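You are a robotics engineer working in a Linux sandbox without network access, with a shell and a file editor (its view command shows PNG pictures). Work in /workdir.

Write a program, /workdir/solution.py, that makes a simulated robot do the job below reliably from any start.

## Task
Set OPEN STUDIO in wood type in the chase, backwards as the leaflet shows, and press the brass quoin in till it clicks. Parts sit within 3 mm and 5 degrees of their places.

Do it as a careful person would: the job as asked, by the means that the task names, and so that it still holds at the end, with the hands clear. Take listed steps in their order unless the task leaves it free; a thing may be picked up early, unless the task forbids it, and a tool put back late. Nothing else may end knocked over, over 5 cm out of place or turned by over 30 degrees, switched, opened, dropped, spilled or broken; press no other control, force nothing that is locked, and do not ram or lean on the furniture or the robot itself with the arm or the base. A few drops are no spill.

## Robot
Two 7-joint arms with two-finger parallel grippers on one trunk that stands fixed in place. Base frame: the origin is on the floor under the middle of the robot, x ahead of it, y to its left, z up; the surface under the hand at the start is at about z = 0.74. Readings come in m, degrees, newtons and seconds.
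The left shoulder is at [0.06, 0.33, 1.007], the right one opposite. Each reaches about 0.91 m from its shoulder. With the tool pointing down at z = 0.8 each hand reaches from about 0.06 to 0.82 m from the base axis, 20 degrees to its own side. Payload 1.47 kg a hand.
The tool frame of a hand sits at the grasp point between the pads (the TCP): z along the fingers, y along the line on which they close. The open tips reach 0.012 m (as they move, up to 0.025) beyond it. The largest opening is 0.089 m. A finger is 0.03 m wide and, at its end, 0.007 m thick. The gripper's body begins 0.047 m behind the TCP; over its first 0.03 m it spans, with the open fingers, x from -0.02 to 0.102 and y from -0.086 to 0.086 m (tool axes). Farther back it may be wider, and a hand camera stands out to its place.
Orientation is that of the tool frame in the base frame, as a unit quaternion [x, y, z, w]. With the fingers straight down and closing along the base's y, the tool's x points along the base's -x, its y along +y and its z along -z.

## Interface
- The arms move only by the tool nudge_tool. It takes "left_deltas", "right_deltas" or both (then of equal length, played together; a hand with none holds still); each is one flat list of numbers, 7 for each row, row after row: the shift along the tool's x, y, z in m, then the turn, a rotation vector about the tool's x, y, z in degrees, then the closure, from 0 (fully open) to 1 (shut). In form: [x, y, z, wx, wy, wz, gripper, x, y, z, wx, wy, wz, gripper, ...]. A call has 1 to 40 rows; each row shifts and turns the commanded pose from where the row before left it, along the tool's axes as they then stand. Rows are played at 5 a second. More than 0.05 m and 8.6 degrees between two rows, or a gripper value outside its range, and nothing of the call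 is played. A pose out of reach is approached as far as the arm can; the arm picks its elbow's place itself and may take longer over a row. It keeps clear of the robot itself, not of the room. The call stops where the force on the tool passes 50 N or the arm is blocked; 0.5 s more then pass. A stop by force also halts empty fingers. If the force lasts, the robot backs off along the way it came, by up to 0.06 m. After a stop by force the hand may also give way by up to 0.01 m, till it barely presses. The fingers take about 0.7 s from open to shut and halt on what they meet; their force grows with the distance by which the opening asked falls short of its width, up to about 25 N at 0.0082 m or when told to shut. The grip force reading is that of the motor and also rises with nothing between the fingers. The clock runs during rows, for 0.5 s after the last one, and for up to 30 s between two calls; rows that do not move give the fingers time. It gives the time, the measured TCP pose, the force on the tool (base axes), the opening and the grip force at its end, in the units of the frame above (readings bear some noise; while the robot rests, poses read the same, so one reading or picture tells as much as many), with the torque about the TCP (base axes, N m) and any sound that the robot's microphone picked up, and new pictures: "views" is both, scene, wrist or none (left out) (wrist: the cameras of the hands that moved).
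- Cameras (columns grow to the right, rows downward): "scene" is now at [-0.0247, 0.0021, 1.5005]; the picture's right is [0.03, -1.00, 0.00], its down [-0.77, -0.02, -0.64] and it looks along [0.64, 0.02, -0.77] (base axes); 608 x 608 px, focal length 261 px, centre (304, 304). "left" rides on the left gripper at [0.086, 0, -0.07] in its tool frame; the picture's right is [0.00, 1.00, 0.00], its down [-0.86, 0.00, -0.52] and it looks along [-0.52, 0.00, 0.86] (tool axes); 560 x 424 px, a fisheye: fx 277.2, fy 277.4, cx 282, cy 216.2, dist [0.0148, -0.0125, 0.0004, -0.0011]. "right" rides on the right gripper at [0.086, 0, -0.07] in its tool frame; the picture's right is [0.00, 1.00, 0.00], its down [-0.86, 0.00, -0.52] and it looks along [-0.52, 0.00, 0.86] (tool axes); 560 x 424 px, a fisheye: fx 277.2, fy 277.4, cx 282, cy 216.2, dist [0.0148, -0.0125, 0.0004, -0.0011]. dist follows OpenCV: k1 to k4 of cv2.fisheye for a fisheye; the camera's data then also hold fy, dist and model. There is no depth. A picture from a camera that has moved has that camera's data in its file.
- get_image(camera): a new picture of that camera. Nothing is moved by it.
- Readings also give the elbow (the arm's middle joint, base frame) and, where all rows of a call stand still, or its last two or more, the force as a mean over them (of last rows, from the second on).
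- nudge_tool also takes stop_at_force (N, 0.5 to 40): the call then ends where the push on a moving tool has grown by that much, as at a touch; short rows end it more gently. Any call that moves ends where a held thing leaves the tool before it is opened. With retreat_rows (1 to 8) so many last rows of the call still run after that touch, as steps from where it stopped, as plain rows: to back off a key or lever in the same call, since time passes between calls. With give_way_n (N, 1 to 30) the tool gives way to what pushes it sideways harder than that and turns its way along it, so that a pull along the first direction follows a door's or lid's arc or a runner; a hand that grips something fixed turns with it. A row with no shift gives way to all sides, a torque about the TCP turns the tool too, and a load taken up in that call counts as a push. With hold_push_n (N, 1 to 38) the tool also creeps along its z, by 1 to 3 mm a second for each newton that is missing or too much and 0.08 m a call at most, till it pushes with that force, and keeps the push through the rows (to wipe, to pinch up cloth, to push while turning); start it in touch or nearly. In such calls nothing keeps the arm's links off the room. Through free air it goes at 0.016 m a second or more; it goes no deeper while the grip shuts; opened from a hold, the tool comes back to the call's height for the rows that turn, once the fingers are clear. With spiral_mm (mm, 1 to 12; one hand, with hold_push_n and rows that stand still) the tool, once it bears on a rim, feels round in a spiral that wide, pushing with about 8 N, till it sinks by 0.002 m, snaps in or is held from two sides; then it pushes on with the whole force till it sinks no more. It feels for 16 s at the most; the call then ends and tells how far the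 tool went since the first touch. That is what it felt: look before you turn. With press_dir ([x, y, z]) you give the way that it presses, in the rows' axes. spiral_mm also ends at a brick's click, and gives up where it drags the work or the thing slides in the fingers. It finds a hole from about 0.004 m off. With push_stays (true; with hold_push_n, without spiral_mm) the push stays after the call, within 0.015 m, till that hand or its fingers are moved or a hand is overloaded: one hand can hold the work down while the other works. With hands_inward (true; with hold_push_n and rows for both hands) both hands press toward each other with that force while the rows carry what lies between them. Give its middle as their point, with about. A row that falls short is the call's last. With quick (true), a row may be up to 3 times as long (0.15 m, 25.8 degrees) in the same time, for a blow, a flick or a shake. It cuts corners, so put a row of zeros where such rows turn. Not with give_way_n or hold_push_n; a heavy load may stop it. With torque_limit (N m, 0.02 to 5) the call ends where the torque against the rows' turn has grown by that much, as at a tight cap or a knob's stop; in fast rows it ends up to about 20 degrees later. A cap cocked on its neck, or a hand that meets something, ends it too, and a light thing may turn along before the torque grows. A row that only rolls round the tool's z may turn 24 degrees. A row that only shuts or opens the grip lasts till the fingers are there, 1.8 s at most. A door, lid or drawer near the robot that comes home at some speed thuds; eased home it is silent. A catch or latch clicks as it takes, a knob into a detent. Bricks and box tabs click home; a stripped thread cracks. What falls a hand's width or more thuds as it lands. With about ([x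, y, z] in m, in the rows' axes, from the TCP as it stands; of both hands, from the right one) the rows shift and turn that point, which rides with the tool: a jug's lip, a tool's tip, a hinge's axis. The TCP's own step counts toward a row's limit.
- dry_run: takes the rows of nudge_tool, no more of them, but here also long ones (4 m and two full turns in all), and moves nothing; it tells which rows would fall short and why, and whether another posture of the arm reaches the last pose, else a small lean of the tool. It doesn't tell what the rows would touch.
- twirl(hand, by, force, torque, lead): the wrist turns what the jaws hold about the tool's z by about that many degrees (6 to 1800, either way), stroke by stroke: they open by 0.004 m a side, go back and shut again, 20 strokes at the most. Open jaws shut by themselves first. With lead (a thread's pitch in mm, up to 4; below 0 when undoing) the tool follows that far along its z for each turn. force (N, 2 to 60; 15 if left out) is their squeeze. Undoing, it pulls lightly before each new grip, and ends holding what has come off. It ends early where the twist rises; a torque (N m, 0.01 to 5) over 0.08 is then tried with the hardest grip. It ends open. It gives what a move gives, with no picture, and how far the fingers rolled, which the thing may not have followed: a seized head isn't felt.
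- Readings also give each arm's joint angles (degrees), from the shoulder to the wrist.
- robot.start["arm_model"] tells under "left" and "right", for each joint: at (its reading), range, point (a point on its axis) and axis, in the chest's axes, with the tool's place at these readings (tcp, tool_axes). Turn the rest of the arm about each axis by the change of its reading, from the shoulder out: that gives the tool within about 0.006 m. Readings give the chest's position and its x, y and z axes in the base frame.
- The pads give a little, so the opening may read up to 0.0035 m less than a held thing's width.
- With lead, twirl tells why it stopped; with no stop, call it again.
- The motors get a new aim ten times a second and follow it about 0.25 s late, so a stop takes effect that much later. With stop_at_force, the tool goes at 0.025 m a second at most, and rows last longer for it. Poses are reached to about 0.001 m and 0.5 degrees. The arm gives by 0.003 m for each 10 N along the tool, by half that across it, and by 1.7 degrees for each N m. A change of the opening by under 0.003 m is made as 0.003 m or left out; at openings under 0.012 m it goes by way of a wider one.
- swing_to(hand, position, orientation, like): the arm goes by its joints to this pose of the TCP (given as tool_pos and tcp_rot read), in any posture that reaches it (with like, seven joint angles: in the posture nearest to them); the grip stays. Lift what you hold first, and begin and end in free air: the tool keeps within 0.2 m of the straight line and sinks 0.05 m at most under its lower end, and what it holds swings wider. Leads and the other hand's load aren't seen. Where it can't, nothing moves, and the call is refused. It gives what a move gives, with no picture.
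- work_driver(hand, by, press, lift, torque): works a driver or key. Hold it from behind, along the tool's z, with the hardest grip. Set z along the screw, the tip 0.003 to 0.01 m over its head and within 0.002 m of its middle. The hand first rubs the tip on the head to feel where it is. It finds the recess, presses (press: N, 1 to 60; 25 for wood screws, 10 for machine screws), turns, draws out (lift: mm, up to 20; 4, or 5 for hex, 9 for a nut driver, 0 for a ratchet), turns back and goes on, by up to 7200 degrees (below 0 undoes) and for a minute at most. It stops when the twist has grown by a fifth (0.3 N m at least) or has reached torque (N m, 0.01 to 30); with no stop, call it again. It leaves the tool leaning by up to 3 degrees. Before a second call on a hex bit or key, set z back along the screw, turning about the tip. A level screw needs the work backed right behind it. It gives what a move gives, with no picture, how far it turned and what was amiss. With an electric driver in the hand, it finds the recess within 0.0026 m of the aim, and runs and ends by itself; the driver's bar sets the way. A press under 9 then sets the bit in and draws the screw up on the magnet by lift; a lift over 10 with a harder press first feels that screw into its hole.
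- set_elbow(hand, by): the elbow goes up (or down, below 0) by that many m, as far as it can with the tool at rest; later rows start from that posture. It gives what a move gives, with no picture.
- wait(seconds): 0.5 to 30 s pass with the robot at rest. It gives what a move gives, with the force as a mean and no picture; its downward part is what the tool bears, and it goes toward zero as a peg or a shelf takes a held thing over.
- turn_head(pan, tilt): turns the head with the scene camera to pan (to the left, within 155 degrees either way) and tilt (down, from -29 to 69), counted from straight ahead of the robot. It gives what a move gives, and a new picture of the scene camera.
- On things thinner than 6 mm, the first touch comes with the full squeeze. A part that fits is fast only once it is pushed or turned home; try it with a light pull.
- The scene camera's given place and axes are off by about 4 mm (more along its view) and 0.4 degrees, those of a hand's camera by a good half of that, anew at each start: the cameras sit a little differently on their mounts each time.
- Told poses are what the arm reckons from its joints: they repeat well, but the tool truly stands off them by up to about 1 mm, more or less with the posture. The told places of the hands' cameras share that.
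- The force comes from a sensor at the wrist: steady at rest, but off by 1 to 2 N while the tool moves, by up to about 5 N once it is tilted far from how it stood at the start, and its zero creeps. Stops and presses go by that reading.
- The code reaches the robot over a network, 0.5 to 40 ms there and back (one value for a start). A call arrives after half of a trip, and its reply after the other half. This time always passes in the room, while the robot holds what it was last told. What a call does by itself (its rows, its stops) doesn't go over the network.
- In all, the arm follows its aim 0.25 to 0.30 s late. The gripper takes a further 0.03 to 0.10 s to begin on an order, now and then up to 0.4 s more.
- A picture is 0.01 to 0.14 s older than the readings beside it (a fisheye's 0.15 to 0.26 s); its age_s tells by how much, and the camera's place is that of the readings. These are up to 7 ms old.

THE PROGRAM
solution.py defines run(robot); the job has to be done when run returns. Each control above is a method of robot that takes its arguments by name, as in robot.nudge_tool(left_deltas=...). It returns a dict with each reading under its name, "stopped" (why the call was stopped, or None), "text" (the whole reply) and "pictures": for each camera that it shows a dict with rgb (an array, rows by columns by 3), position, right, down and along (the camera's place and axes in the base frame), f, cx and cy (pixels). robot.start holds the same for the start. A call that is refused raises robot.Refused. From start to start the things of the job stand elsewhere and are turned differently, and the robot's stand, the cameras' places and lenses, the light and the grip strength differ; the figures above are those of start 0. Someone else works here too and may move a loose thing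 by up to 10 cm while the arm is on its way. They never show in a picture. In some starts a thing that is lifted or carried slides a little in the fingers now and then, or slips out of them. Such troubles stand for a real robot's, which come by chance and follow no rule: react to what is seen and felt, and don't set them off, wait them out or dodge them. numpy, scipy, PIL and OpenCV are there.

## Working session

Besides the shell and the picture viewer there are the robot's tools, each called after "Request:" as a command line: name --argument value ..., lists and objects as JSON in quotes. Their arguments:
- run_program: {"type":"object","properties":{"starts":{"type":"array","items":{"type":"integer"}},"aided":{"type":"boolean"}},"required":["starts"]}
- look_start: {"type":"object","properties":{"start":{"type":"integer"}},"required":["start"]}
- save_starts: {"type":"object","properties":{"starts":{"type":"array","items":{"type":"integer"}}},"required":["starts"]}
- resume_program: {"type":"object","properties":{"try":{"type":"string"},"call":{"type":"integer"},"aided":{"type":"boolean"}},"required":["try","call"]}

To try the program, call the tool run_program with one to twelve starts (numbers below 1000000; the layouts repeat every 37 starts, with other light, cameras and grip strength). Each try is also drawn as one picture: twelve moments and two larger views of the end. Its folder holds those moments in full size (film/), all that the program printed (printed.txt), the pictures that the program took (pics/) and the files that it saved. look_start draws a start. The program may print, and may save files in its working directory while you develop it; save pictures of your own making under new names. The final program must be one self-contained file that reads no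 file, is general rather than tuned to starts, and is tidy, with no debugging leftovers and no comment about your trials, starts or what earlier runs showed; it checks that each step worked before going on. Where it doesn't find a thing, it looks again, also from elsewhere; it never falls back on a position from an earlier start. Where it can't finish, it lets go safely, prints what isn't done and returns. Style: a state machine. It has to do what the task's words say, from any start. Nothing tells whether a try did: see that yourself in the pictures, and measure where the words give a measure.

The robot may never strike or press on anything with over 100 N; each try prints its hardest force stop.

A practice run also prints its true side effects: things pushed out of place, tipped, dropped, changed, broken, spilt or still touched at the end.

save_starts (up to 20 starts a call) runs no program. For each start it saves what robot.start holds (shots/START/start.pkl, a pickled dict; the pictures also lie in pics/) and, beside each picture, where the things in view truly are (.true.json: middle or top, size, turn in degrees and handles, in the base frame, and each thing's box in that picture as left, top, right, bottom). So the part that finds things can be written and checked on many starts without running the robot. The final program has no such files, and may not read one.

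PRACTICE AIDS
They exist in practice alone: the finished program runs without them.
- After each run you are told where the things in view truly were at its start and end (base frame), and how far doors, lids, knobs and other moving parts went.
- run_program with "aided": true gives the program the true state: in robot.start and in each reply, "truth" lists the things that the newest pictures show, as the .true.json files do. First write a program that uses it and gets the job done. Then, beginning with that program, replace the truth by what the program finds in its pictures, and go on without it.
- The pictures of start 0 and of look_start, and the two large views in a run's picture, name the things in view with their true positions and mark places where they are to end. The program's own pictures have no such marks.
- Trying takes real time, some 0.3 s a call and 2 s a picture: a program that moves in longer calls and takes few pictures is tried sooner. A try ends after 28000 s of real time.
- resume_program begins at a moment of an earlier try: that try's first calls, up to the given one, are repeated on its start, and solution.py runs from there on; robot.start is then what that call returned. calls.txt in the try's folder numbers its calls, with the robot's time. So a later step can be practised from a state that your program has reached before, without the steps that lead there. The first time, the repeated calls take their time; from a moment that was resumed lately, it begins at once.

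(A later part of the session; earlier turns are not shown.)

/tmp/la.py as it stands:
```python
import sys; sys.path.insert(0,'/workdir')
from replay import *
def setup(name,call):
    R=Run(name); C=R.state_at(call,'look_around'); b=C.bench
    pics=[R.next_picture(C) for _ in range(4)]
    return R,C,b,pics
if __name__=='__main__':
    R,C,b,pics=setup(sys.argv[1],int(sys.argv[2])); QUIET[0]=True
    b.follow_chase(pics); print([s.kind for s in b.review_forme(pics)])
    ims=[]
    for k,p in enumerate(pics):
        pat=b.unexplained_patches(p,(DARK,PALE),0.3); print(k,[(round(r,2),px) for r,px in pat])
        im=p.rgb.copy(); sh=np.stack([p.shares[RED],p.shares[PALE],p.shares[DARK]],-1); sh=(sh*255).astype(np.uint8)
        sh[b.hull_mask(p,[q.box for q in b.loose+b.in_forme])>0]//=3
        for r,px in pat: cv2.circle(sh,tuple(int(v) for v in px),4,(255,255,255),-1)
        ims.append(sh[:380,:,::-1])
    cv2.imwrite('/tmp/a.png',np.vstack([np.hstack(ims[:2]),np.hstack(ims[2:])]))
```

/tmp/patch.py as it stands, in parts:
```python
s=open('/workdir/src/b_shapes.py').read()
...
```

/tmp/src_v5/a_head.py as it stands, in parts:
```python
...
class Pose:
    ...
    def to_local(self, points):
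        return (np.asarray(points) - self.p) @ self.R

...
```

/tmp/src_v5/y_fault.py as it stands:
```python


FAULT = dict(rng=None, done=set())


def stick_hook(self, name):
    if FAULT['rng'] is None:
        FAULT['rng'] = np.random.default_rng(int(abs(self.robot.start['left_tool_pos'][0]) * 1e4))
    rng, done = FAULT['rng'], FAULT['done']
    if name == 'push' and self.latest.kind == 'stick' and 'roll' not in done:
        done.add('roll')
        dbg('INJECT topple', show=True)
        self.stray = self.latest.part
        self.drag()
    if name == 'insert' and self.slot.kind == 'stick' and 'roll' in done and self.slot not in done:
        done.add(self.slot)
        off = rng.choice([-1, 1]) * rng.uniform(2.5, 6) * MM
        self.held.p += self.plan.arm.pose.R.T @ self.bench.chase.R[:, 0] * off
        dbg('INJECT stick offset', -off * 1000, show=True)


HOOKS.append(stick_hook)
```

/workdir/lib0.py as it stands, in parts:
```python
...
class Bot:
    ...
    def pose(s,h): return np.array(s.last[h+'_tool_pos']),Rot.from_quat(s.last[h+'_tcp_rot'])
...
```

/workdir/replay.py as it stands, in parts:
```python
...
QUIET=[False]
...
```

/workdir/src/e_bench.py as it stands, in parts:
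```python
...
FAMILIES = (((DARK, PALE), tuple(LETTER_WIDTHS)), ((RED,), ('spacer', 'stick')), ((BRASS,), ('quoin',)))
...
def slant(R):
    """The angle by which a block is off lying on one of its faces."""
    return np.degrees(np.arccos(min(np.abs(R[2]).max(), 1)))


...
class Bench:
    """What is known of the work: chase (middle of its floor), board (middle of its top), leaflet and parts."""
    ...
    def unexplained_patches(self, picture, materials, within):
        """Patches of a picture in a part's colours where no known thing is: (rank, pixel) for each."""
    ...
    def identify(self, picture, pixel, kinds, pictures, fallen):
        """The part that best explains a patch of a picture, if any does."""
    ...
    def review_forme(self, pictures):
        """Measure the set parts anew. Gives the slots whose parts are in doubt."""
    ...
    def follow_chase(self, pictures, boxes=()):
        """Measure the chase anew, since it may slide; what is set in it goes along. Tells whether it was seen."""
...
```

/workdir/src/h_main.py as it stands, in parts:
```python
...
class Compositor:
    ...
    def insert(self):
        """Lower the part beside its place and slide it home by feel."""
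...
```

View /tmp/o.png

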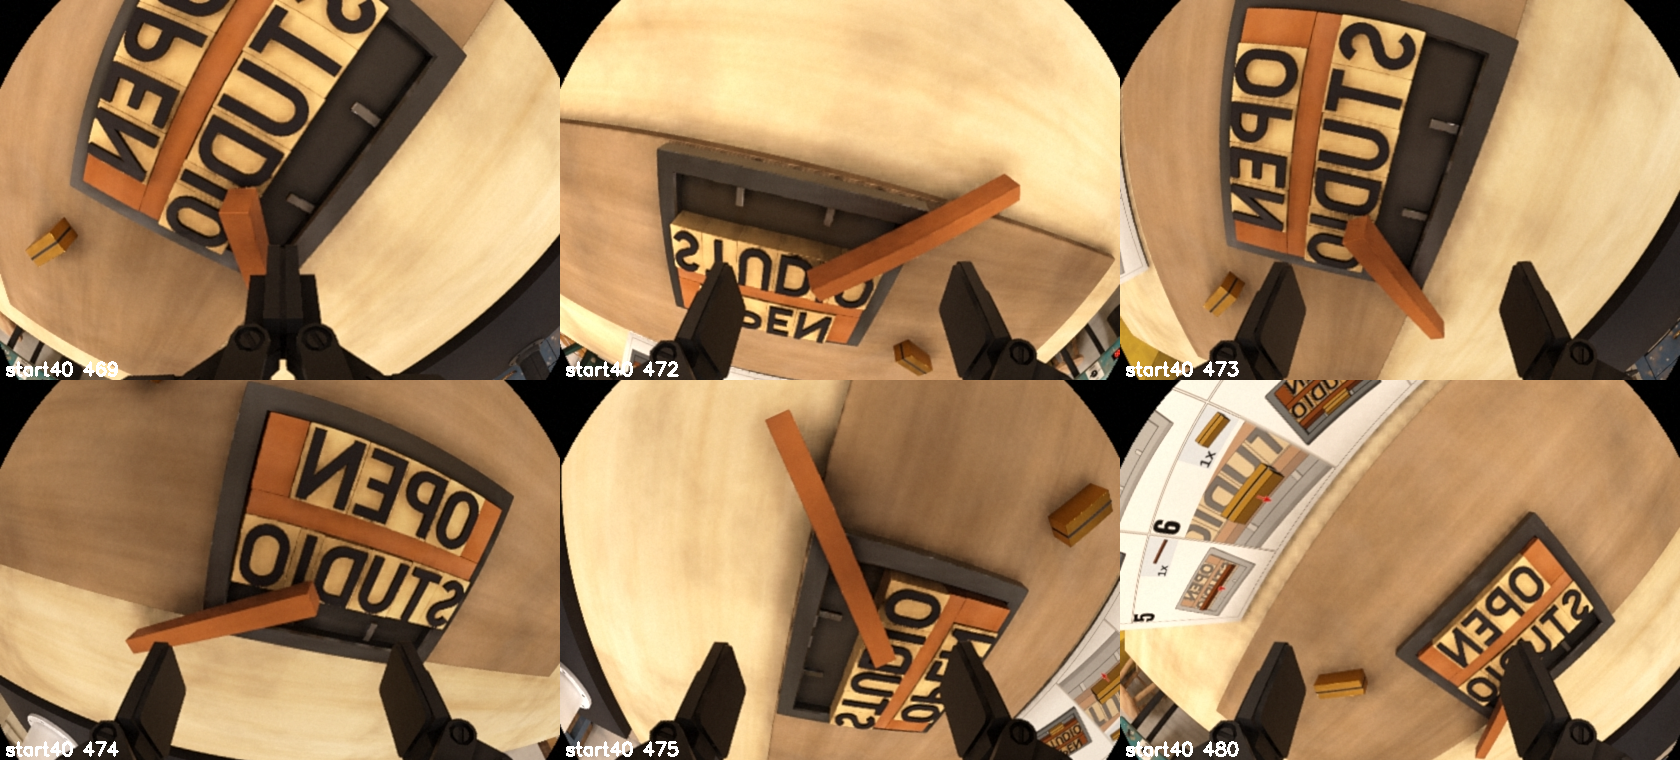

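View /tmp/a.png

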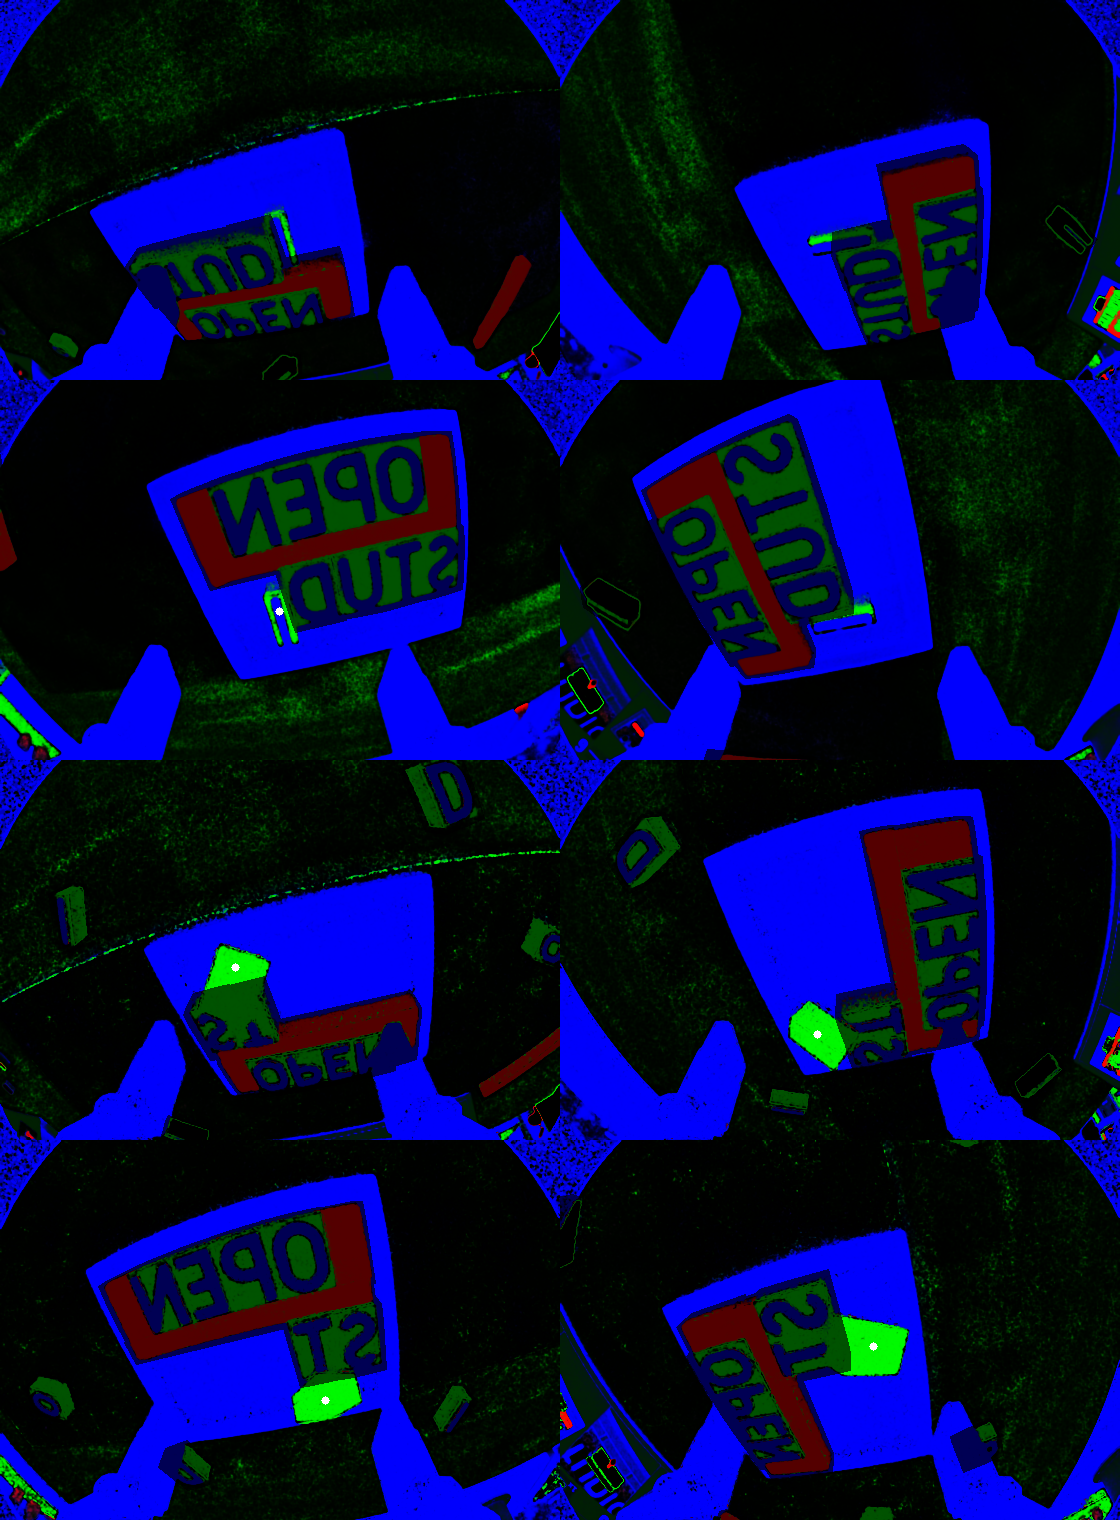

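```bash
cd /workdir && cat > /tmp/id1.py <<'E'
import sys; sys.path.insert(0,'/tmp')
from la import *
import replay, time
R,C,b,pics=setup(sys.argv[1],int(sys.argv[2])); QUIET[0]=True
b.follow_chase(pics); b.review_forme(pics)
fam=FAMILIES[int(sys.argv[3])]
old=Bench.settle
def settle(s,*a,**k):
    p=old(s,*a,**k)
    if s.depth==0: print('    ',p.kind,s.chase.to_local(p.pose.p)*1000,'tilt %.0f slant %.0f yaw %.0f c %.2f e %.2f ev %.0f m %.0f'%(p.pose.tilt,slant(p.pose.R),p.pose.yaw,p.colour,p.edges,p.evidence,p.merit))
    return p
Bench.settle=settle; Bench.depth=0
ob=Bench.best_reading
def br(s,*a):
    s.depth=1; p=ob(s,*a); s.depth=0; print('  => ',p.kind,s.chase.to_local(p.pose.p)*1000,'tilt %.0f c %.2f e %.2f'%(p.pose.tilt,p.colour,p.edges)); return p
Bench.best_reading=br
for k,p in enumerate(pics):
    for r,px in b.unexplained_patches(p,fam[0],0.3):
        t=time.time(); print(k,px); b.identify(p,px,fam[1],pics,True); print('%.1fs'%(time.time()-t))
E
python3 /tmp/id1.py 017_start45 266 0; python3 /tmp/id1.py 017_start39 340 0;  python3 /tmp/id1.py 017_start40 471 1 | head -30
```

```text
0 [235.19 207.34]
     P [ 33.24 -42.62  11.49] tilt 180 slant 0 yaw 67 c 0.56 e 0.22 ev 793 m 40
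     S [ 34.18 -42.87  11.49] tilt 180 slant 0 yaw -115 c 0.63 e 0.24 ev 850 m 47
     O [ 32.88 -43.03  11.49] tilt 180 slant 0 yaw -107 c 0.48 e 0.21 ev 746 m 32
     N [ 33.42 -43.77  11.49] tilt 180 slant 0 yaw 74 c 0.51 e 0.22 ev 809 m 40
     S [ 38.87 -44.8   22.56] tilt 166 slant 14 yaw 63 c 0.77 e 0.28 ev 943 m 76
     U [ 32.71 -41.28  11.49] tilt 180 slant 0 yaw 72 c 0.51 e 0.22 ev 743 m 36
     D [ 35.63 -43.55  11.49] tilt 180 slant 0 yaw -113 c 0.59 e 0.21 ev 887 m 38
     U [ 33.97 -40.31  11.49] tilt 180 slant 0 yaw -111 c 0.56 e 0.21 ev 822 m 37
     E [ 36.99 -46.25  22.21] tilt 156 slant 24 yaw -131 c 0.82 e 0.34 ev 965 m 110
     O [ 32.87 -43.13  11.49] tilt 180 slant 0 yaw 73 c 0.49 e 0.21 ev 753 m 33
  =>  U [ 37.71 -45.58  21.07] tilt 152 c 0.77 e 0.40
3.6s
1 [257.81 274.18]
     T [ 35.07 -43.55  11.49] tilt 180 slant 0 yaw -132 c 0.58 e 0.22 ev 829 m 39
     O [ 39.35 -42.75  11.49] tilt 180 slant 0 yaw -124 c 0.58 e 0.25 ev 919 m 59
     O [ 38.56 -43.68  11.49] tilt 180 slant 0 yaw 57 c 0.62 e 0.28 ev 973 m 77
     U [ 37.05 -45.74  11.49] tilt 180 slant 0 yaw -136 c 0.59 e 0.22 ev 902 m 44
     N [ 39.19 -44.47  11.49] tilt 180 slant 0 yaw -124 c 0.59 e 0.28 ev 958 m 73
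     D [ 38.65 -43.21  11.49] tilt 180 slant 0 yaw -125 c 0.61 e 0.26 ev 934 m 65
     S [ 40.2  -46.82  20.55] tilt 179 slant 1 yaw -143 c 0.72 e 0.25 ev 920 m 57
     P [ 37.55 -43.34  11.49] tilt 180 slant 0 yaw -125 c 0.63 e 0.26 ev 919 m 62
     E [ 36.21 -42.69  11.49] tilt 180 slant 0 yaw -125 c 0.66 e 0.25 ev 878 m 56
     E [ 42.45 -46.41  17.94] tilt 100 slant 10 yaw 56 c 0.78 e 0.20 ev 883 m 34
  =>  U [ 37.57 -43.7   11.49] tilt 180 c 0.63 e 0.27
4.5s
2 [325.26 260.09]
     T [ 37.66 -44.87  11.49] tilt 180 slant 0 yaw -129 c 0.64 e 0.21 ev 920 m 41
     S [ 37.06 -42.54  11.49] tilt 180 slant 0 yaw -126 c 0.65 e 0.24 ev 895 m 54
     N [ 37.28 -44.47  11.49] tilt 180 slant 0 yaw -117 c 0.58 e 0.28 ev 922 m 73
     D [ 36.46 -43.95  11.49] tilt 180 slant 0 yaw -142 c 0.55 e 0.24 ev 870 m 49
     O [ 38.22 -43.71  11.49] tilt 180 slant 0 yaw -144 c 0.56 e 0.23 ev 910 m 47
     P [ 40.15 -44.13  13.23] tilt 169 slant 11 yaw -142 c 0.65 e 0.22 ev 890 m 42
     E [ 40.1  -40.52  11.49] tilt 180 slant 0 yaw -134 c 0.70 e 0.21 ev 949 m 44
     U [ 37.66 -43.16  11.49] tilt 180 slant 0 yaw -148 c 0.57 e 0.25 ev 883 m 57
     E [ 40.75 -47.49  19.71] tilt 93 slant 7 yaw -20 c 0.77 e 0.20 ev 866 m 33
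     S [ 40.7  -47.64  19.46] tilt 96 slant 8 yaw -171 c 0.76 e 0.22 ev 866 m 43
  =>  U [ 38.26 -45.14  11.49] tilt 180 c 0.65 e 0.25
4.2s
3 [313.84 206.74]
     D [ 33.22 -42.3   11.49] tilt 180 slant 0 yaw 62 c 0.52 e 0.21 ev 786 m 35
     T [ 32.32 -41.69  11.49] tilt 180 slant 0 yaw 61 c 0.53 e 0.21 ev 737 m 33
     P [ 37.08 -44.02  20.87] tilt 161 slant 19 yaw -115 c 0.74 e 0.26 ev 941 m 66
     P [ 33.03 -43.15  11.49] tilt 180 slant 0 yaw 67 c 0.55 e 0.22 ev 790 m 38
     S [ 34.19 -42.84  11.49] tilt 180 slant 0 yaw 65 c 0.63 e 0.23 ev 849 m 47
     O [ 32.87 -42.91  11.49] tilt 180 slant 0 yaw 73 c 0.49 e 0.21 ev 752 m 33
     E [ 32.63 -47.13  11.49] tilt 180 slant 0 yaw 68 c 0.62 e 0.25 ev 810 m 50
     E [ 34.12 -42.82  11.49] tilt 180 slant 0 yaw -117 c 0.64 e 0.23 ev 836 m 44
     S [ 36.   -44.71  11.49] tilt 180 slant 0 yaw -102 c 0.67 e 0.19 ev 906 m 34
     D [ 33.22 -40.22  11.49] tilt 180 slant 0 yaw -114 c 0.52 e 0.21 ev 782 m 36
  =>  P [ 37.08 -44.02  20.87] tilt 161 c 0.74 e 0.26
3.0s
2 [279.39 231.29]
     I [-43.2  -24.19  13.31] tilt 0 slant 0 yaw -92 c 0.06 e 0.73 ev 50 m 26
  =>  I [-43.2  -24.19  13.31] tilt 0 c 0.06 e 0.73
3.4s
0 [384.55 221.96]
     stick [-90.99 -69.75  19.6 ] tilt 14 slant 14 yaw 129 c 0.95 e 0.82 ev 2283 m 1533
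  =>  stick [-90.99 -69.75  19.6 ] tilt 14 c 0.95 e 0.82
1.3s
1 [282.32 287.11]
     stick [-90.99 -69.75  19.6 ] tilt 14 slant 14 yaw 129 c 0.95 e 0.82 ev 2283 m 1534
     stick [-92.21 -67.43  16.03] tilt 12 slant 12 yaw 131 c 0.77 e 0.51 ev 1868 m 492
  =>  stick [-90.99 -69.75  19.6 ] tilt 14 c 0.95 e 0.82
2.2s
2 [222.77 241.2 ]
     stick [-90.99 -69.75  19.6 ] tilt 14 slant 14 yaw 129 c 0.95 e 0.82 ev 2283 m 1534
     stick [-89.56 -67.47  19.  ] tilt 0 slant 0 yaw 126 c 0.53 e 0.27 ev 1509 m 111
  =>  stick [-90.99 -69.75  19.6 ] tilt 14 c 0.95 e 0.82
2.3s
3 [260.95 133.35]
     stick [-90.99 -69.75  19.6 ] tilt 14 slant 14 yaw 129 c 0.95 e 0.82 ev 2283 m 1533
     stick [-89.57 -67.47  19.  ] tilt 0 slant 0 yaw 126 c 0.53 e 0.27 ev 1507 m 111
     stick [-89.59 -67.42  19.  ] tilt 0 slant 0 yaw 126 c 0.53 e 0.27 ev 1516 m 112
  =>  stick [-90.99 -69.75  19.6 ] tilt 14 c 0.95 e 0.82
3.1s
```

```bash
cd /workdir; ls; wc -l src/*.py; cat build.sh build_fault.sh; cat /tmp/ed.py
```

```text
__pycache__
build.sh
build_fault.sh
dev.py
lib0.py
pics
replay.py
runs
shots
show_truth.py
solution.py
src
start0
vis.py
    73 src/a_head.py
   173 src/b_shapes.py
   133 src/c_picture.py
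    84 src/d_fit.py
   594 src/e_bench.py
   204 src/f_arm.py
   265 src/g_plan.py
   602 src/h_main.py
    53 src/survey_dev.py
    51 src/y_fault.py
   116 src/z_dbg.py
  2348 total
cd /workdir && cat src/[a-h]_*.py src/z_dbg.py > solution.py && python3 -m py_compile solution.py && (python3 -m pyflakes solution.py 2>/dev/null; true)
cd /workdir && cat src/[a-h]_*.py src/z_dbg.py src/y_fault.py > solution.py && python3 -m py_compile solution.py && (python3 -m pyflakes solution.py 2>/dev/null; true)
def sub(path, old, new, count=1):
    s=open(path).read()
    assert s.count(old)>=1, (path, old[:60])
    assert count!=1 or s.count(old)==1, (path, 'many', old[:60])
    open(path,'w').write(s.replace(old,new))
def between(path, a, b, new):
    s=open(path).read(); i=s.index(a); j=s.index(b,i) if b else len(s)
    open(path,'w').write(s[:i]+new+s[j:])
A,B,C,D,E,F,G,H,Z=['/workdir/src/'+n+'.py' for n in 'a_head b_shapes c_picture d_fit e_bench f_arm g_plan h_main z_dbg'.split()]
```

```bash
cd /workdir; cat src/a_*.py src/b_*.py src/c_*.py
```

```text
"""Set OPEN STUDIO in wood type in the chase and lock it with the quoin.

Lengths are in metres and angles in degrees unless a name says otherwise.
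The chase's frame has x to the right as the compositor sees it, y toward the
head of the forme and z up; a part that is set has the same axes.
"""
import collections
import functools
import itertools
import re

import cv2
import numpy as np
from scipy.spatial.transform import Rotation

MM = 0.001
UP = np.array([0.0, 0.0, 1.0])


def unit(v):
    return v / (np.linalg.norm(v, axis=-1, keepdims=True) + 1e-12)


def turn(axis, degrees):
    """Rotation matrix (or a stack of them) about one axis."""
    vectors = np.multiply.outer(np.radians(degrees), unit(np.asarray(axis, float)))
    return Rotation.from_rotvec(vectors).as_matrix()


def angle_between(a, b):
    return np.degrees(np.arccos(np.clip(np.sum(unit(a) * unit(b), axis=-1), -1, 1)))


def sample(image, uv):
    """Bilinear values of an image at pixel places of any shape (..., 2)."""
    flat = uv.reshape(-1, 2).astype(np.float32)
    count = len(flat)
    flat = np.vstack([flat, np.zeros((-count % 256 or 256, 2), np.float32)]).reshape(-1, 256, 2)
    values = cv2.remap(image, flat, None, cv2.INTER_LINEAR, borderMode=cv2.BORDER_REPLICATE)
    return values.reshape(-1, *image.shape[2:])[:count].reshape(*uv.shape[:-1], *image.shape[2:])


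class Pose:
    """A rigid transform: place p and axes R (as columns)."""

    def __init__(self, p, R=None):
        self.p = np.array(p, float)
        self.R = np.eye(3) if R is None else np.array(R, float)

    def __matmul__(self, other):
        return Pose(self.p + self.R @ other.p, self.R @ other.R)

    def inverse(self):
        return Pose(-self.R.T @ self.p, self.R.T)

    def to_world(self, points):
        return np.asarray(points) @ self.R.T + self.p

    def to_local(self, points):
        return (np.asarray(points) - self.p) @ self.R

    def shifted(self, by):
        return Pose(self.p + by, self.R)

    @property
    def yaw(self):
        return np.degrees(np.arctan2(self.R[1, 0], self.R[0, 0]))

    @property
    def tilt(self):
        return angle_between(self.R[:, 2], UP)


# ------------------------------------------------------------------ shapes

DARK, PALE, RED, BRASS, GROUND = range(5)
CORNERS = np.array(list(itertools.product((-1, 1), repeat=3)), float)


def along(a, b, spacing, inset=0.0):
    """Evenly spread points between a and b, and their direction."""
    a, b = np.array(a, float), np.array(b, float)
    way = unit(b - a)
    a, b = a + inset * way, b - inset * way
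    n = max(2, int(round(np.linalg.norm(b - a) / spacing)))
    return a + np.outer((np.arange(n) + 0.5) / n, b - a), way


class Shape:
    """Edge points to fit to pictures, and face points of known colour."""

    def __init__(self, size):
        self.half = np.array(size, float) / 2
        self.edge = np.zeros((0, 3))
        self.tangent = np.zeros((0, 3))
        self.beside = np.zeros((0, 2, 3))      # normals of the two faces at an edge
        self.to_light = np.zeros((0, 3))       # at the rim of a dark mark: the way out of it
        self.relief = 0.0
        self.spot = np.zeros((0, 3))
        self.normal = np.zeros((0, 3))
        self.area = np.zeros(0)
        self.material = np.zeros(0, int)

    def add_edges(self, points, tangent, normal_a, normal_b, to_light=(0, 0, 0)):
        def each(v):
            return np.broadcast_to(np.array(v, float), points.shape)
        self.edge = np.vstack([self.edge, points])
        self.tangent = np.vstack([self.tangent, each(tangent)])
        self.beside = np.vstack([self.beside, np.stack([each(normal_a), each(normal_b)], 1)])
        self.to_light = np.vstack([self.to_light, each(to_light)])

    def add_box(self, low, high, spacing):
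        middle, half = (np.array(low) + high) / 2, (np.array(high) - low) / 2
        axes = np.eye(3)
        for k, sa, sb in itertools.product(range(3), (-1, 1), (-1, 1)):
            a, b = sa * axes[(k + 1) % 3], sb * axes[(k + 2) % 3]
            ends = [middle + half * (a + b + s * axes[k]) for s in (-1, 1)]
            self.add_edges(*along(*ends, spacing, inset=1 * MM), a, b)

    def add_faces(self, low, high, material, spacing):
        """Spots on a box's faces; spacing is that on its top and that on the others."""
        middle, half = (np.array(low) + high) / 2, (np.array(high) - low) / 2
        for normal in np.vstack([np.eye(3), -np.eye(3)]):
            counts = np.where(normal, 1, np.clip(np.round(2 * half / spacing[int(normal[2] < 1)]), 1, 24))
            grid = np.array(list(itertools.product(*[(2 * np.arange(n) + 1) / n - 1 for n in counts])))
            self.spot = np.vstack([self.spot, middle + half * (grid + normal)])
            self.normal = np.vstack([self.normal, np.tile(normal, (len(grid), 1))])
            self.area = np.append(self.area, np.full(len(grid), np.prod(2 * half[normal == 0] / MM) / len(grid)))
            self.material = np.append(self.material, np.full(len(grid), material))

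    def edges_from(self, eye):
        """Indices and places of the edge points that face an eye (own frame)."""
        sight = unit(eye - self.edge)
        facing = np.einsum('nkj,nj->nk', self.beside, sight).max(1) > 0.12
        points = self.edge.copy()
        # A raised glyph has dark walls: where they face the eye, it ends at their foot.
        points[np.sum(self.to_light * sight, 1) > 0, 2] -= self.relief
        return np.flatnonzero(facing), points[facing]


def arc(x, y, radius, first, last):
    angles = np.radians(np.linspace(first, last, 16))
    return [(x + radius * np.cos(a), y + radius * np.sin(a)) for a in angles]


def glyph_strokes(letter):
    """Centre lines (mm) of a letter's strokes, mirrored as on the type's face."""
    hook = arc(0, 8.6, 7.6, 160, -55)
    return {
        'O': [arc(0, 6, 10.2, 0, 180) + arc(0, -6, 10.2, 180, 360) + arc(0, 6, 10.2, 0, 10)],
        'P': [[(8.7, -19), (8.7, 19)], [(11.5, 16.2)] + arc(0.3, 7.2, 9, 90, 270) + [(8.7, -1.8)]],
        'E': [[(7.2, -19), (7.2, 19)], [(-10, 16.2), (10, 16.2)], [(-6.8, 0), (10, 0)], [(-10, -16.2), (10, -16.2)]],
        'N': [[(-10.7, -19), (-10.7, 19)], [(10.7, -19), (10.7, 19)], [(-10.5, -17.3), (10.5, 17.3)]],
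        'S': [hook + [(-x, -y) for x, y in hook[::-1]]],
        'T': [[(-11, 16.2), (11, 16.2)], [(0, -19), (0, 19)]],
        'U': [[(-9.2, 19)] + arc(0, -7, 9.2, 180, 360) + [(9.2, 19)]],
        'D': [[(9.7, -19), (9.7, 19)],
              [(12.5, 16.2)] + arc(0.8, 5.7, 10.5, 90, 180) + arc(0.8, -5.7, 10.5, 180, 270) + [(12.5, -16.2)]],
        'I': [[(0, -19), (0, 19)]]}[letter]


def glyph_mask(letter):
    """The ink of a letter, drawn at 10 px a millimetre about the middle of 500 px."""
    mask = np.zeros((500, 500), np.uint8)
    for stroke in glyph_strokes(letter):
        line = np.array(stroke, float)
        aside = unit(np.gradient(line, axis=0))[:, ::-1] * (-2.8, 2.8)
        for k in range(len(line) - 1):
            quad = np.vstack([(line + aside)[k:k + 2], (line - aside)[k:k + 2][::-1]])
            cv2.fillConvexPoly(mask, np.round(quad * 10 + 250).astype(np.int32), 1)
    return mask


def letter_shape(letter, width):
    shape = Shape((width, 42 * MM, 23 * MM))
    shape.relief = 3 * MM
    shape.add_box(-shape.half, shape.half - (0, 0, shape.relief), 1.5 * MM)
    shape.add_faces(-shape.half, shape.half - (0, 0, shape.relief), PALE, (2.8 * MM, 5 * MM))
    ink = glyph_mask(letter)
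    inked = (shape.normal[:, 2] > 0) & (sample(ink, shape.spot[:, :2] / MM * 10 + 250) > 0)
    shape.material[inked] = DARK
    shape.spot[inked, 2] += 0.8 * shape.relief
    for outline in cv2.findContours(ink, cv2.RETR_LIST, cv2.CHAIN_APPROX_NONE)[0]:
        rim = np.column_stack([(outline[:, 0] - 250) * 0.1 * MM, np.full(len(outline), shape.half[2])])
        ahead, behind = unit(np.roll(rim, -10, 0) - rim), unit(rim - np.roll(rim, 10, 0))
        keep = (angle_between(ahead, behind) < 25) & (np.arange(len(rim)) % 14 == 0)
        way = unit(ahead + behind)[keep]
        shape.add_edges(rim[keep], way, UP, UP, np.cross(UP, way))
    return shape


def block_shape(size, material):
    shape = Shape(np.array(size) * MM)
    shape.add_box(-shape.half, shape.half, 1.5 * MM)
    shape.add_faces(-shape.half, shape.half, material, (5 * MM, 5 * MM))
    return shape


def quoin_shape():
    """Two brass cheeks with a dark slit between them."""
    shape = block_shape((56, 20, 22), BRASS)
    for s, side in itertools.product((-1, 1), repeat=2):
        (x, _, z), y = shape.half, side * 1.2 * MM
        shape.add_edges(*along((-x, y, s * z), (x, y, s * z), 1.5 * MM, MM), s * UP, s * UP)
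        shape.add_edges(*along((s * x, y, -z), (s * x, y, z), 1.5 * MM, MM), (s, 0, 0), (s, 0, 0))
    return shape


def ends_shape(block, shift):
    """The last 20 mm at both ends of a long block, finely spotted and shifted outward."""
    shape, half = Shape(2 * block.half), np.array([10 * MM, *block.half[1:]])
    for s in (-1, 1):
        middle = s * (block.half - half + (shift, 0, 0))
        shape.add_faces(middle - half, middle + half, block.material[0], (1 * MM, 2 * MM))
    return shape


LETTER_WIDTHS = dict(O=31, P=28, E=25, N=32, S=26, T=27, U=29, D=30, I=14)
SHAPES = {letter: letter_shape(letter, width * MM) for letter, width in LETTER_WIDTHS.items()}
SHAPES.update(spacer=block_shape((20, 42, 18), RED), stick=block_shape((157, 14, 18), RED), quoin=quoin_shape())
STICK_ENDS, BEYOND_STICK = ends_shape(SHAPES['stick'], 0), ends_shape(SHAPES['stick'], 20 * MM)

FINGER_WIDTH, FINGER_TIP, FINGER_BACK, PAD_LENGTH = 30 * MM, 6.5 * MM, 14.5 * MM, 38 * MM
FULL_GAP = 0.0888


def tip_reach(gap):
    """How far the fingertips stand beyond the TCP; the fingers swing on links."""
    side = 0.03547 - (FULL_GAP - gap) / 2
    return np.sqrt(0.055 ** 2 - side ** 2) - 0.0297


def open_fingers_shape():
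    """The outline of the open fingers as the hand's camera sees it (tool frame)."""
    shape = Shape((0.03, 0.1, 0.04))
    near, tip = (1, 0, 0), (0, 0, 1)
    for s in (-1, 1):
        for a, b, out in (((11, 44.4, 10.5), (-12, 44.4, 10.5), tip),
                          ((-13.7, 44.4, 8), (-13.7, 44.4, -19), (-1, 0, 0)),
                          ((15, 47, 10.5), (15, 50.5, 10.5), tip),
                          ((15, 51.6, 9), (15, 51.6, -4), (0, s, 0))):
            ends = np.array([a, b]) * (1, s, 1) * MM
            shape.add_edges(*along(*ends, 0.8 * MM), near, near, out)
    return shape


# ---------------------------------------------------------------- pictures

# A colour is (lightness, red over green, green over blue) in logarithms, taken against the board's.
# Each material: its range of lightness; mean, slope with lightness and spread of either hue; its weight.
COLOURS = ((DARK, (-2.4, -0.6), (-0.05, 0.00, 0.060), (-0.14, 0.00, 0.130), 1.0),
           (DARK, (-0.6, -0.1), (-0.11, 0.00, 0.045), (-0.22, 0.00, 0.080), 0.3),
           (PALE, (-1.0, 0.55), (0.020, -0.17, 0.030), (0.155, -0.17, 0.055), 0.5),
           (PALE, (-1.6, -0.7), (0.120, -0.16, 0.055), (0.270, -0.10, 0.060), 0.3),
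           (RED, (-1.8, 0.15), (0.240, -0.14, 0.060), (0.230, -0.08, 0.090), 0.5),
           (BRASS, (-1.7, 0.20), (0.040, -0.22, 0.070), (0.500, -0.15, 0.160), 0.7),
           (GROUND, (-0.6, 0.80), (-0.01, -0.15, 0.024), (-0.005, -0.10, 0.036), 1.0))
TABLE_COLOUR = np.array([0.44, -0.10, -0.055])


def colour_of(rgb):
    red, green, blue = np.moveaxis(np.log(rgb + 8.0), -1, 0)
    return np.stack([(red + green + blue) / 3, red - green, green - blue], -1)


def material_shares(colour):
    """For each material, how likely each pixel is to show it."""
    light = colour[..., 0]
    shares = np.zeros((5, *light.shape), np.float32)
    for material, (low, high), *hues, weight in COLOURS:
        a, b = ((colour[..., k + 1] - mean - slope * light) / spread for k, (mean, slope, spread) in enumerate(hues))
        misfit = (a * a + b * b - 1.2 * a * b) / 0.64 + ((light - np.clip(light, low, high)) / 0.12) ** 2
        shares[material] += weight / (hues[0][2] * hues[1][2]) * (1 + misfit / 8) ** -5
    return shares / (shares.sum(0) + 0.15)


class Picture:
    """A picture with its camera's geometry."""

    def __init__(self, data):
        self.rgb = np.asarray(data['rgb'])
        axes = np.column_stack([data['right'], data['down'], data['along']])
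        self.camera = Pose(data['position'], Rotation.from_matrix(axes).as_matrix())
        self.focal = np.array([data['f'], data.get('fy', data['f'])], float)
        self.centre = np.array([data['cx'], data['cy']], float)
        self.dist = data.get('dist')
        self.clear = np.ones(self.rgb.shape[:2], np.float32)

    def shows(self, uv):
        return sample(self.clear, uv) > 0.99

    def bend(self, angle):
        k, a2 = self.dist, angle * angle
        return angle * (1 + a2 * (k[0] + a2 * (k[1] + a2 * (k[2] + a2 * k[3]))))

    def project(self, points):
        local = self.camera.to_local(points)
        across, depth = local[..., :2], local[..., 2:]
        if self.dist is None:
            return self.centre + self.focal * across / np.maximum(depth, 1e-3)
        radius = np.sqrt(across[..., :1] ** 2 + across[..., 1:] ** 2) + 1e-9
        angle = np.minimum(np.arctan2(radius, depth), 1.6)
        return self.centre + self.focal * across * (self.bend(angle) / radius)

    def rays(self, uv):
        across = (np.asarray(uv, float) - self.centre) / self.focal
        radius = np.linalg.norm(across, axis=-1, keepdims=True) + 1e-9
        angle = radius.copy()
        for _ in range(3):
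            angle *= radius / self.bend(angle)
        return np.concatenate([across / radius * np.sin(angle), np.cos(angle)], -1) @ self.camera.R.T

    def on_level(self, uv, z):
        rays = self.rays(uv)
        return self.camera.p + rays * (z - self.camera.p[2]) / np.minimum(rays[..., 2:], -0.05)


class HandPicture(Picture):
    """A picture of a hand's camera, whose pose in the tool's frame is mount."""

    def __init__(self, data, tool, gap, mount):
        super().__init__(data)
        self.tool, self.mount = tool, mount
        self.camera = tool @ mount
        self.smooth = cv2.GaussianBlur(self.rgb.astype(np.float32), (0, 0), 0.7)
        self.clear = self.clear_of_hand(gap)
        light = self.smooth.mean(2)
        grain = np.abs(light[:, 2:] - light[:, :-2]) / (light[:, 1:-1] + 25)
        self.grain = max(float(np.median(grain[self.clear[:, 1:-1] > 0])), 0.003)
        self.warmth = self.shares = self.bare = self.votes = None

    def take_standard(self, board_colour):
        """Sort the pixels into materials, given the colour that the board has in this picture."""
        colour = (colour_of(self.smooth) - board_colour).astype(np.float32)
        self.warmth = colour[..., 1] + colour[..., 2]
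        self.shares = material_shares(colour)
        self.bare = (self.shares[DARK] < 0.5) * (self.warmth > -0.38).astype(np.float32)
        self.votes = 2 * self.shares[:GROUND] - 1
        self.votes[PALE] += 0.5 * self.shares[GROUND]

    def clear_of_hand(self, gap):
        """Mask of the pixels that neither the hand nor the lens's rim covers."""
        clear = np.zeros(self.rgb.shape[:2], np.uint8)
        cv2.circle(clear, tuple(int(v) for v in self.centre), int(1.04 * self.focal[0]), 1, -1)
        clear[:2] = clear[365:] = clear[:, :2] = clear[:, -2:] = 0
        y, z = gap / 2, tip_reach(gap) - 1 * MM
        for s in (-1, 1):
            for width, outline in (
                    (0.0155, [(y, z), (y + FINGER_TIP, z), (y + FINGER_TIP, z - 0.04), (y, z - 0.04)]),
                    (0.010, [(y, z - 0.005), (y + 0.013, z - 0.005), (y + 0.013, z - 0.04), (y, z - 0.04)]),
                    (0.015, [(y + 0.001, z - 0.037), (y + 0.016, z - 0.037), (y + 0.04, z - 0.05),
                             (y + 0.04, z - 0.07), (0.015, -0.06)])):
                corners = [(x * width, s * a, b) for x in (-1, 1) for a, b in outline]
                points = np.vstack([np.linspace(a, b, 5) for a, b in itertools.combinations(corners, 2)])
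                hull = cv2.convexHull(np.round(self.project(self.tool.to_world(points))).astype(np.int32))
                cv2.fillConvexPoly(clear, hull, 0)
        return cv2.erode(clear, np.ones((5, 5), np.uint8)).astype(np.float32)

    def nearest_edges(self, uv, normal, polarity, reach):
        """Offsets (px) to the likeliest edge along each normal, and how distinct that is (0 to 1)."""
        steps = np.arange(-int(2 * reach) - 3, int(2 * reach) + 4) * 0.5
        line = uv[:, None] + steps[:, None] * normal[:, None]
        aside = normal[:, None, ::-1] * (-1, 1)
        profile = sample(self.smooth, np.stack([line - aside, line, line + aside])).mean(0)
        change = profile[:, 4:] - profile[:, :-4]
        size = np.where(polarity[:, None] != 0, np.maximum(polarity[:, None] * change.mean(2), 0),
                        np.sqrt(np.mean(change ** 2 + 3 * (change - change.mean(2, keepdims=True)) ** 2, 2)))
        contrast = size / (profile[:, 2:-2].mean(2) + 25)
        floor = np.where(polarity != 0, 0.2, 0.03 + 3 * self.grain)[:, None]
        distinct = contrast ** 2 / (contrast ** 2 + floor ** 2)
        before, here, after = size[:, :-2], size[:, 1:-1], size[:, 2:]
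        offsets = steps[3:-3]
        merit = (here >= before) * (here > after) * distinct[:, 1:-1] * np.exp(-(offsets / reach) ** 2)
        rows, best = np.arange(len(uv)), merit.argmax(1)
        before, here, after = before[rows, best], here[rows, best], after[rows, best]
        fine = 0.25 * (after - before) / np.maximum(2 * here - before - after, 1e-6)
        return offsets[best] + np.clip(fine, -0.25, 0.25), (merit[rows, best] > 0) * distinct[rows, best + 1]
```

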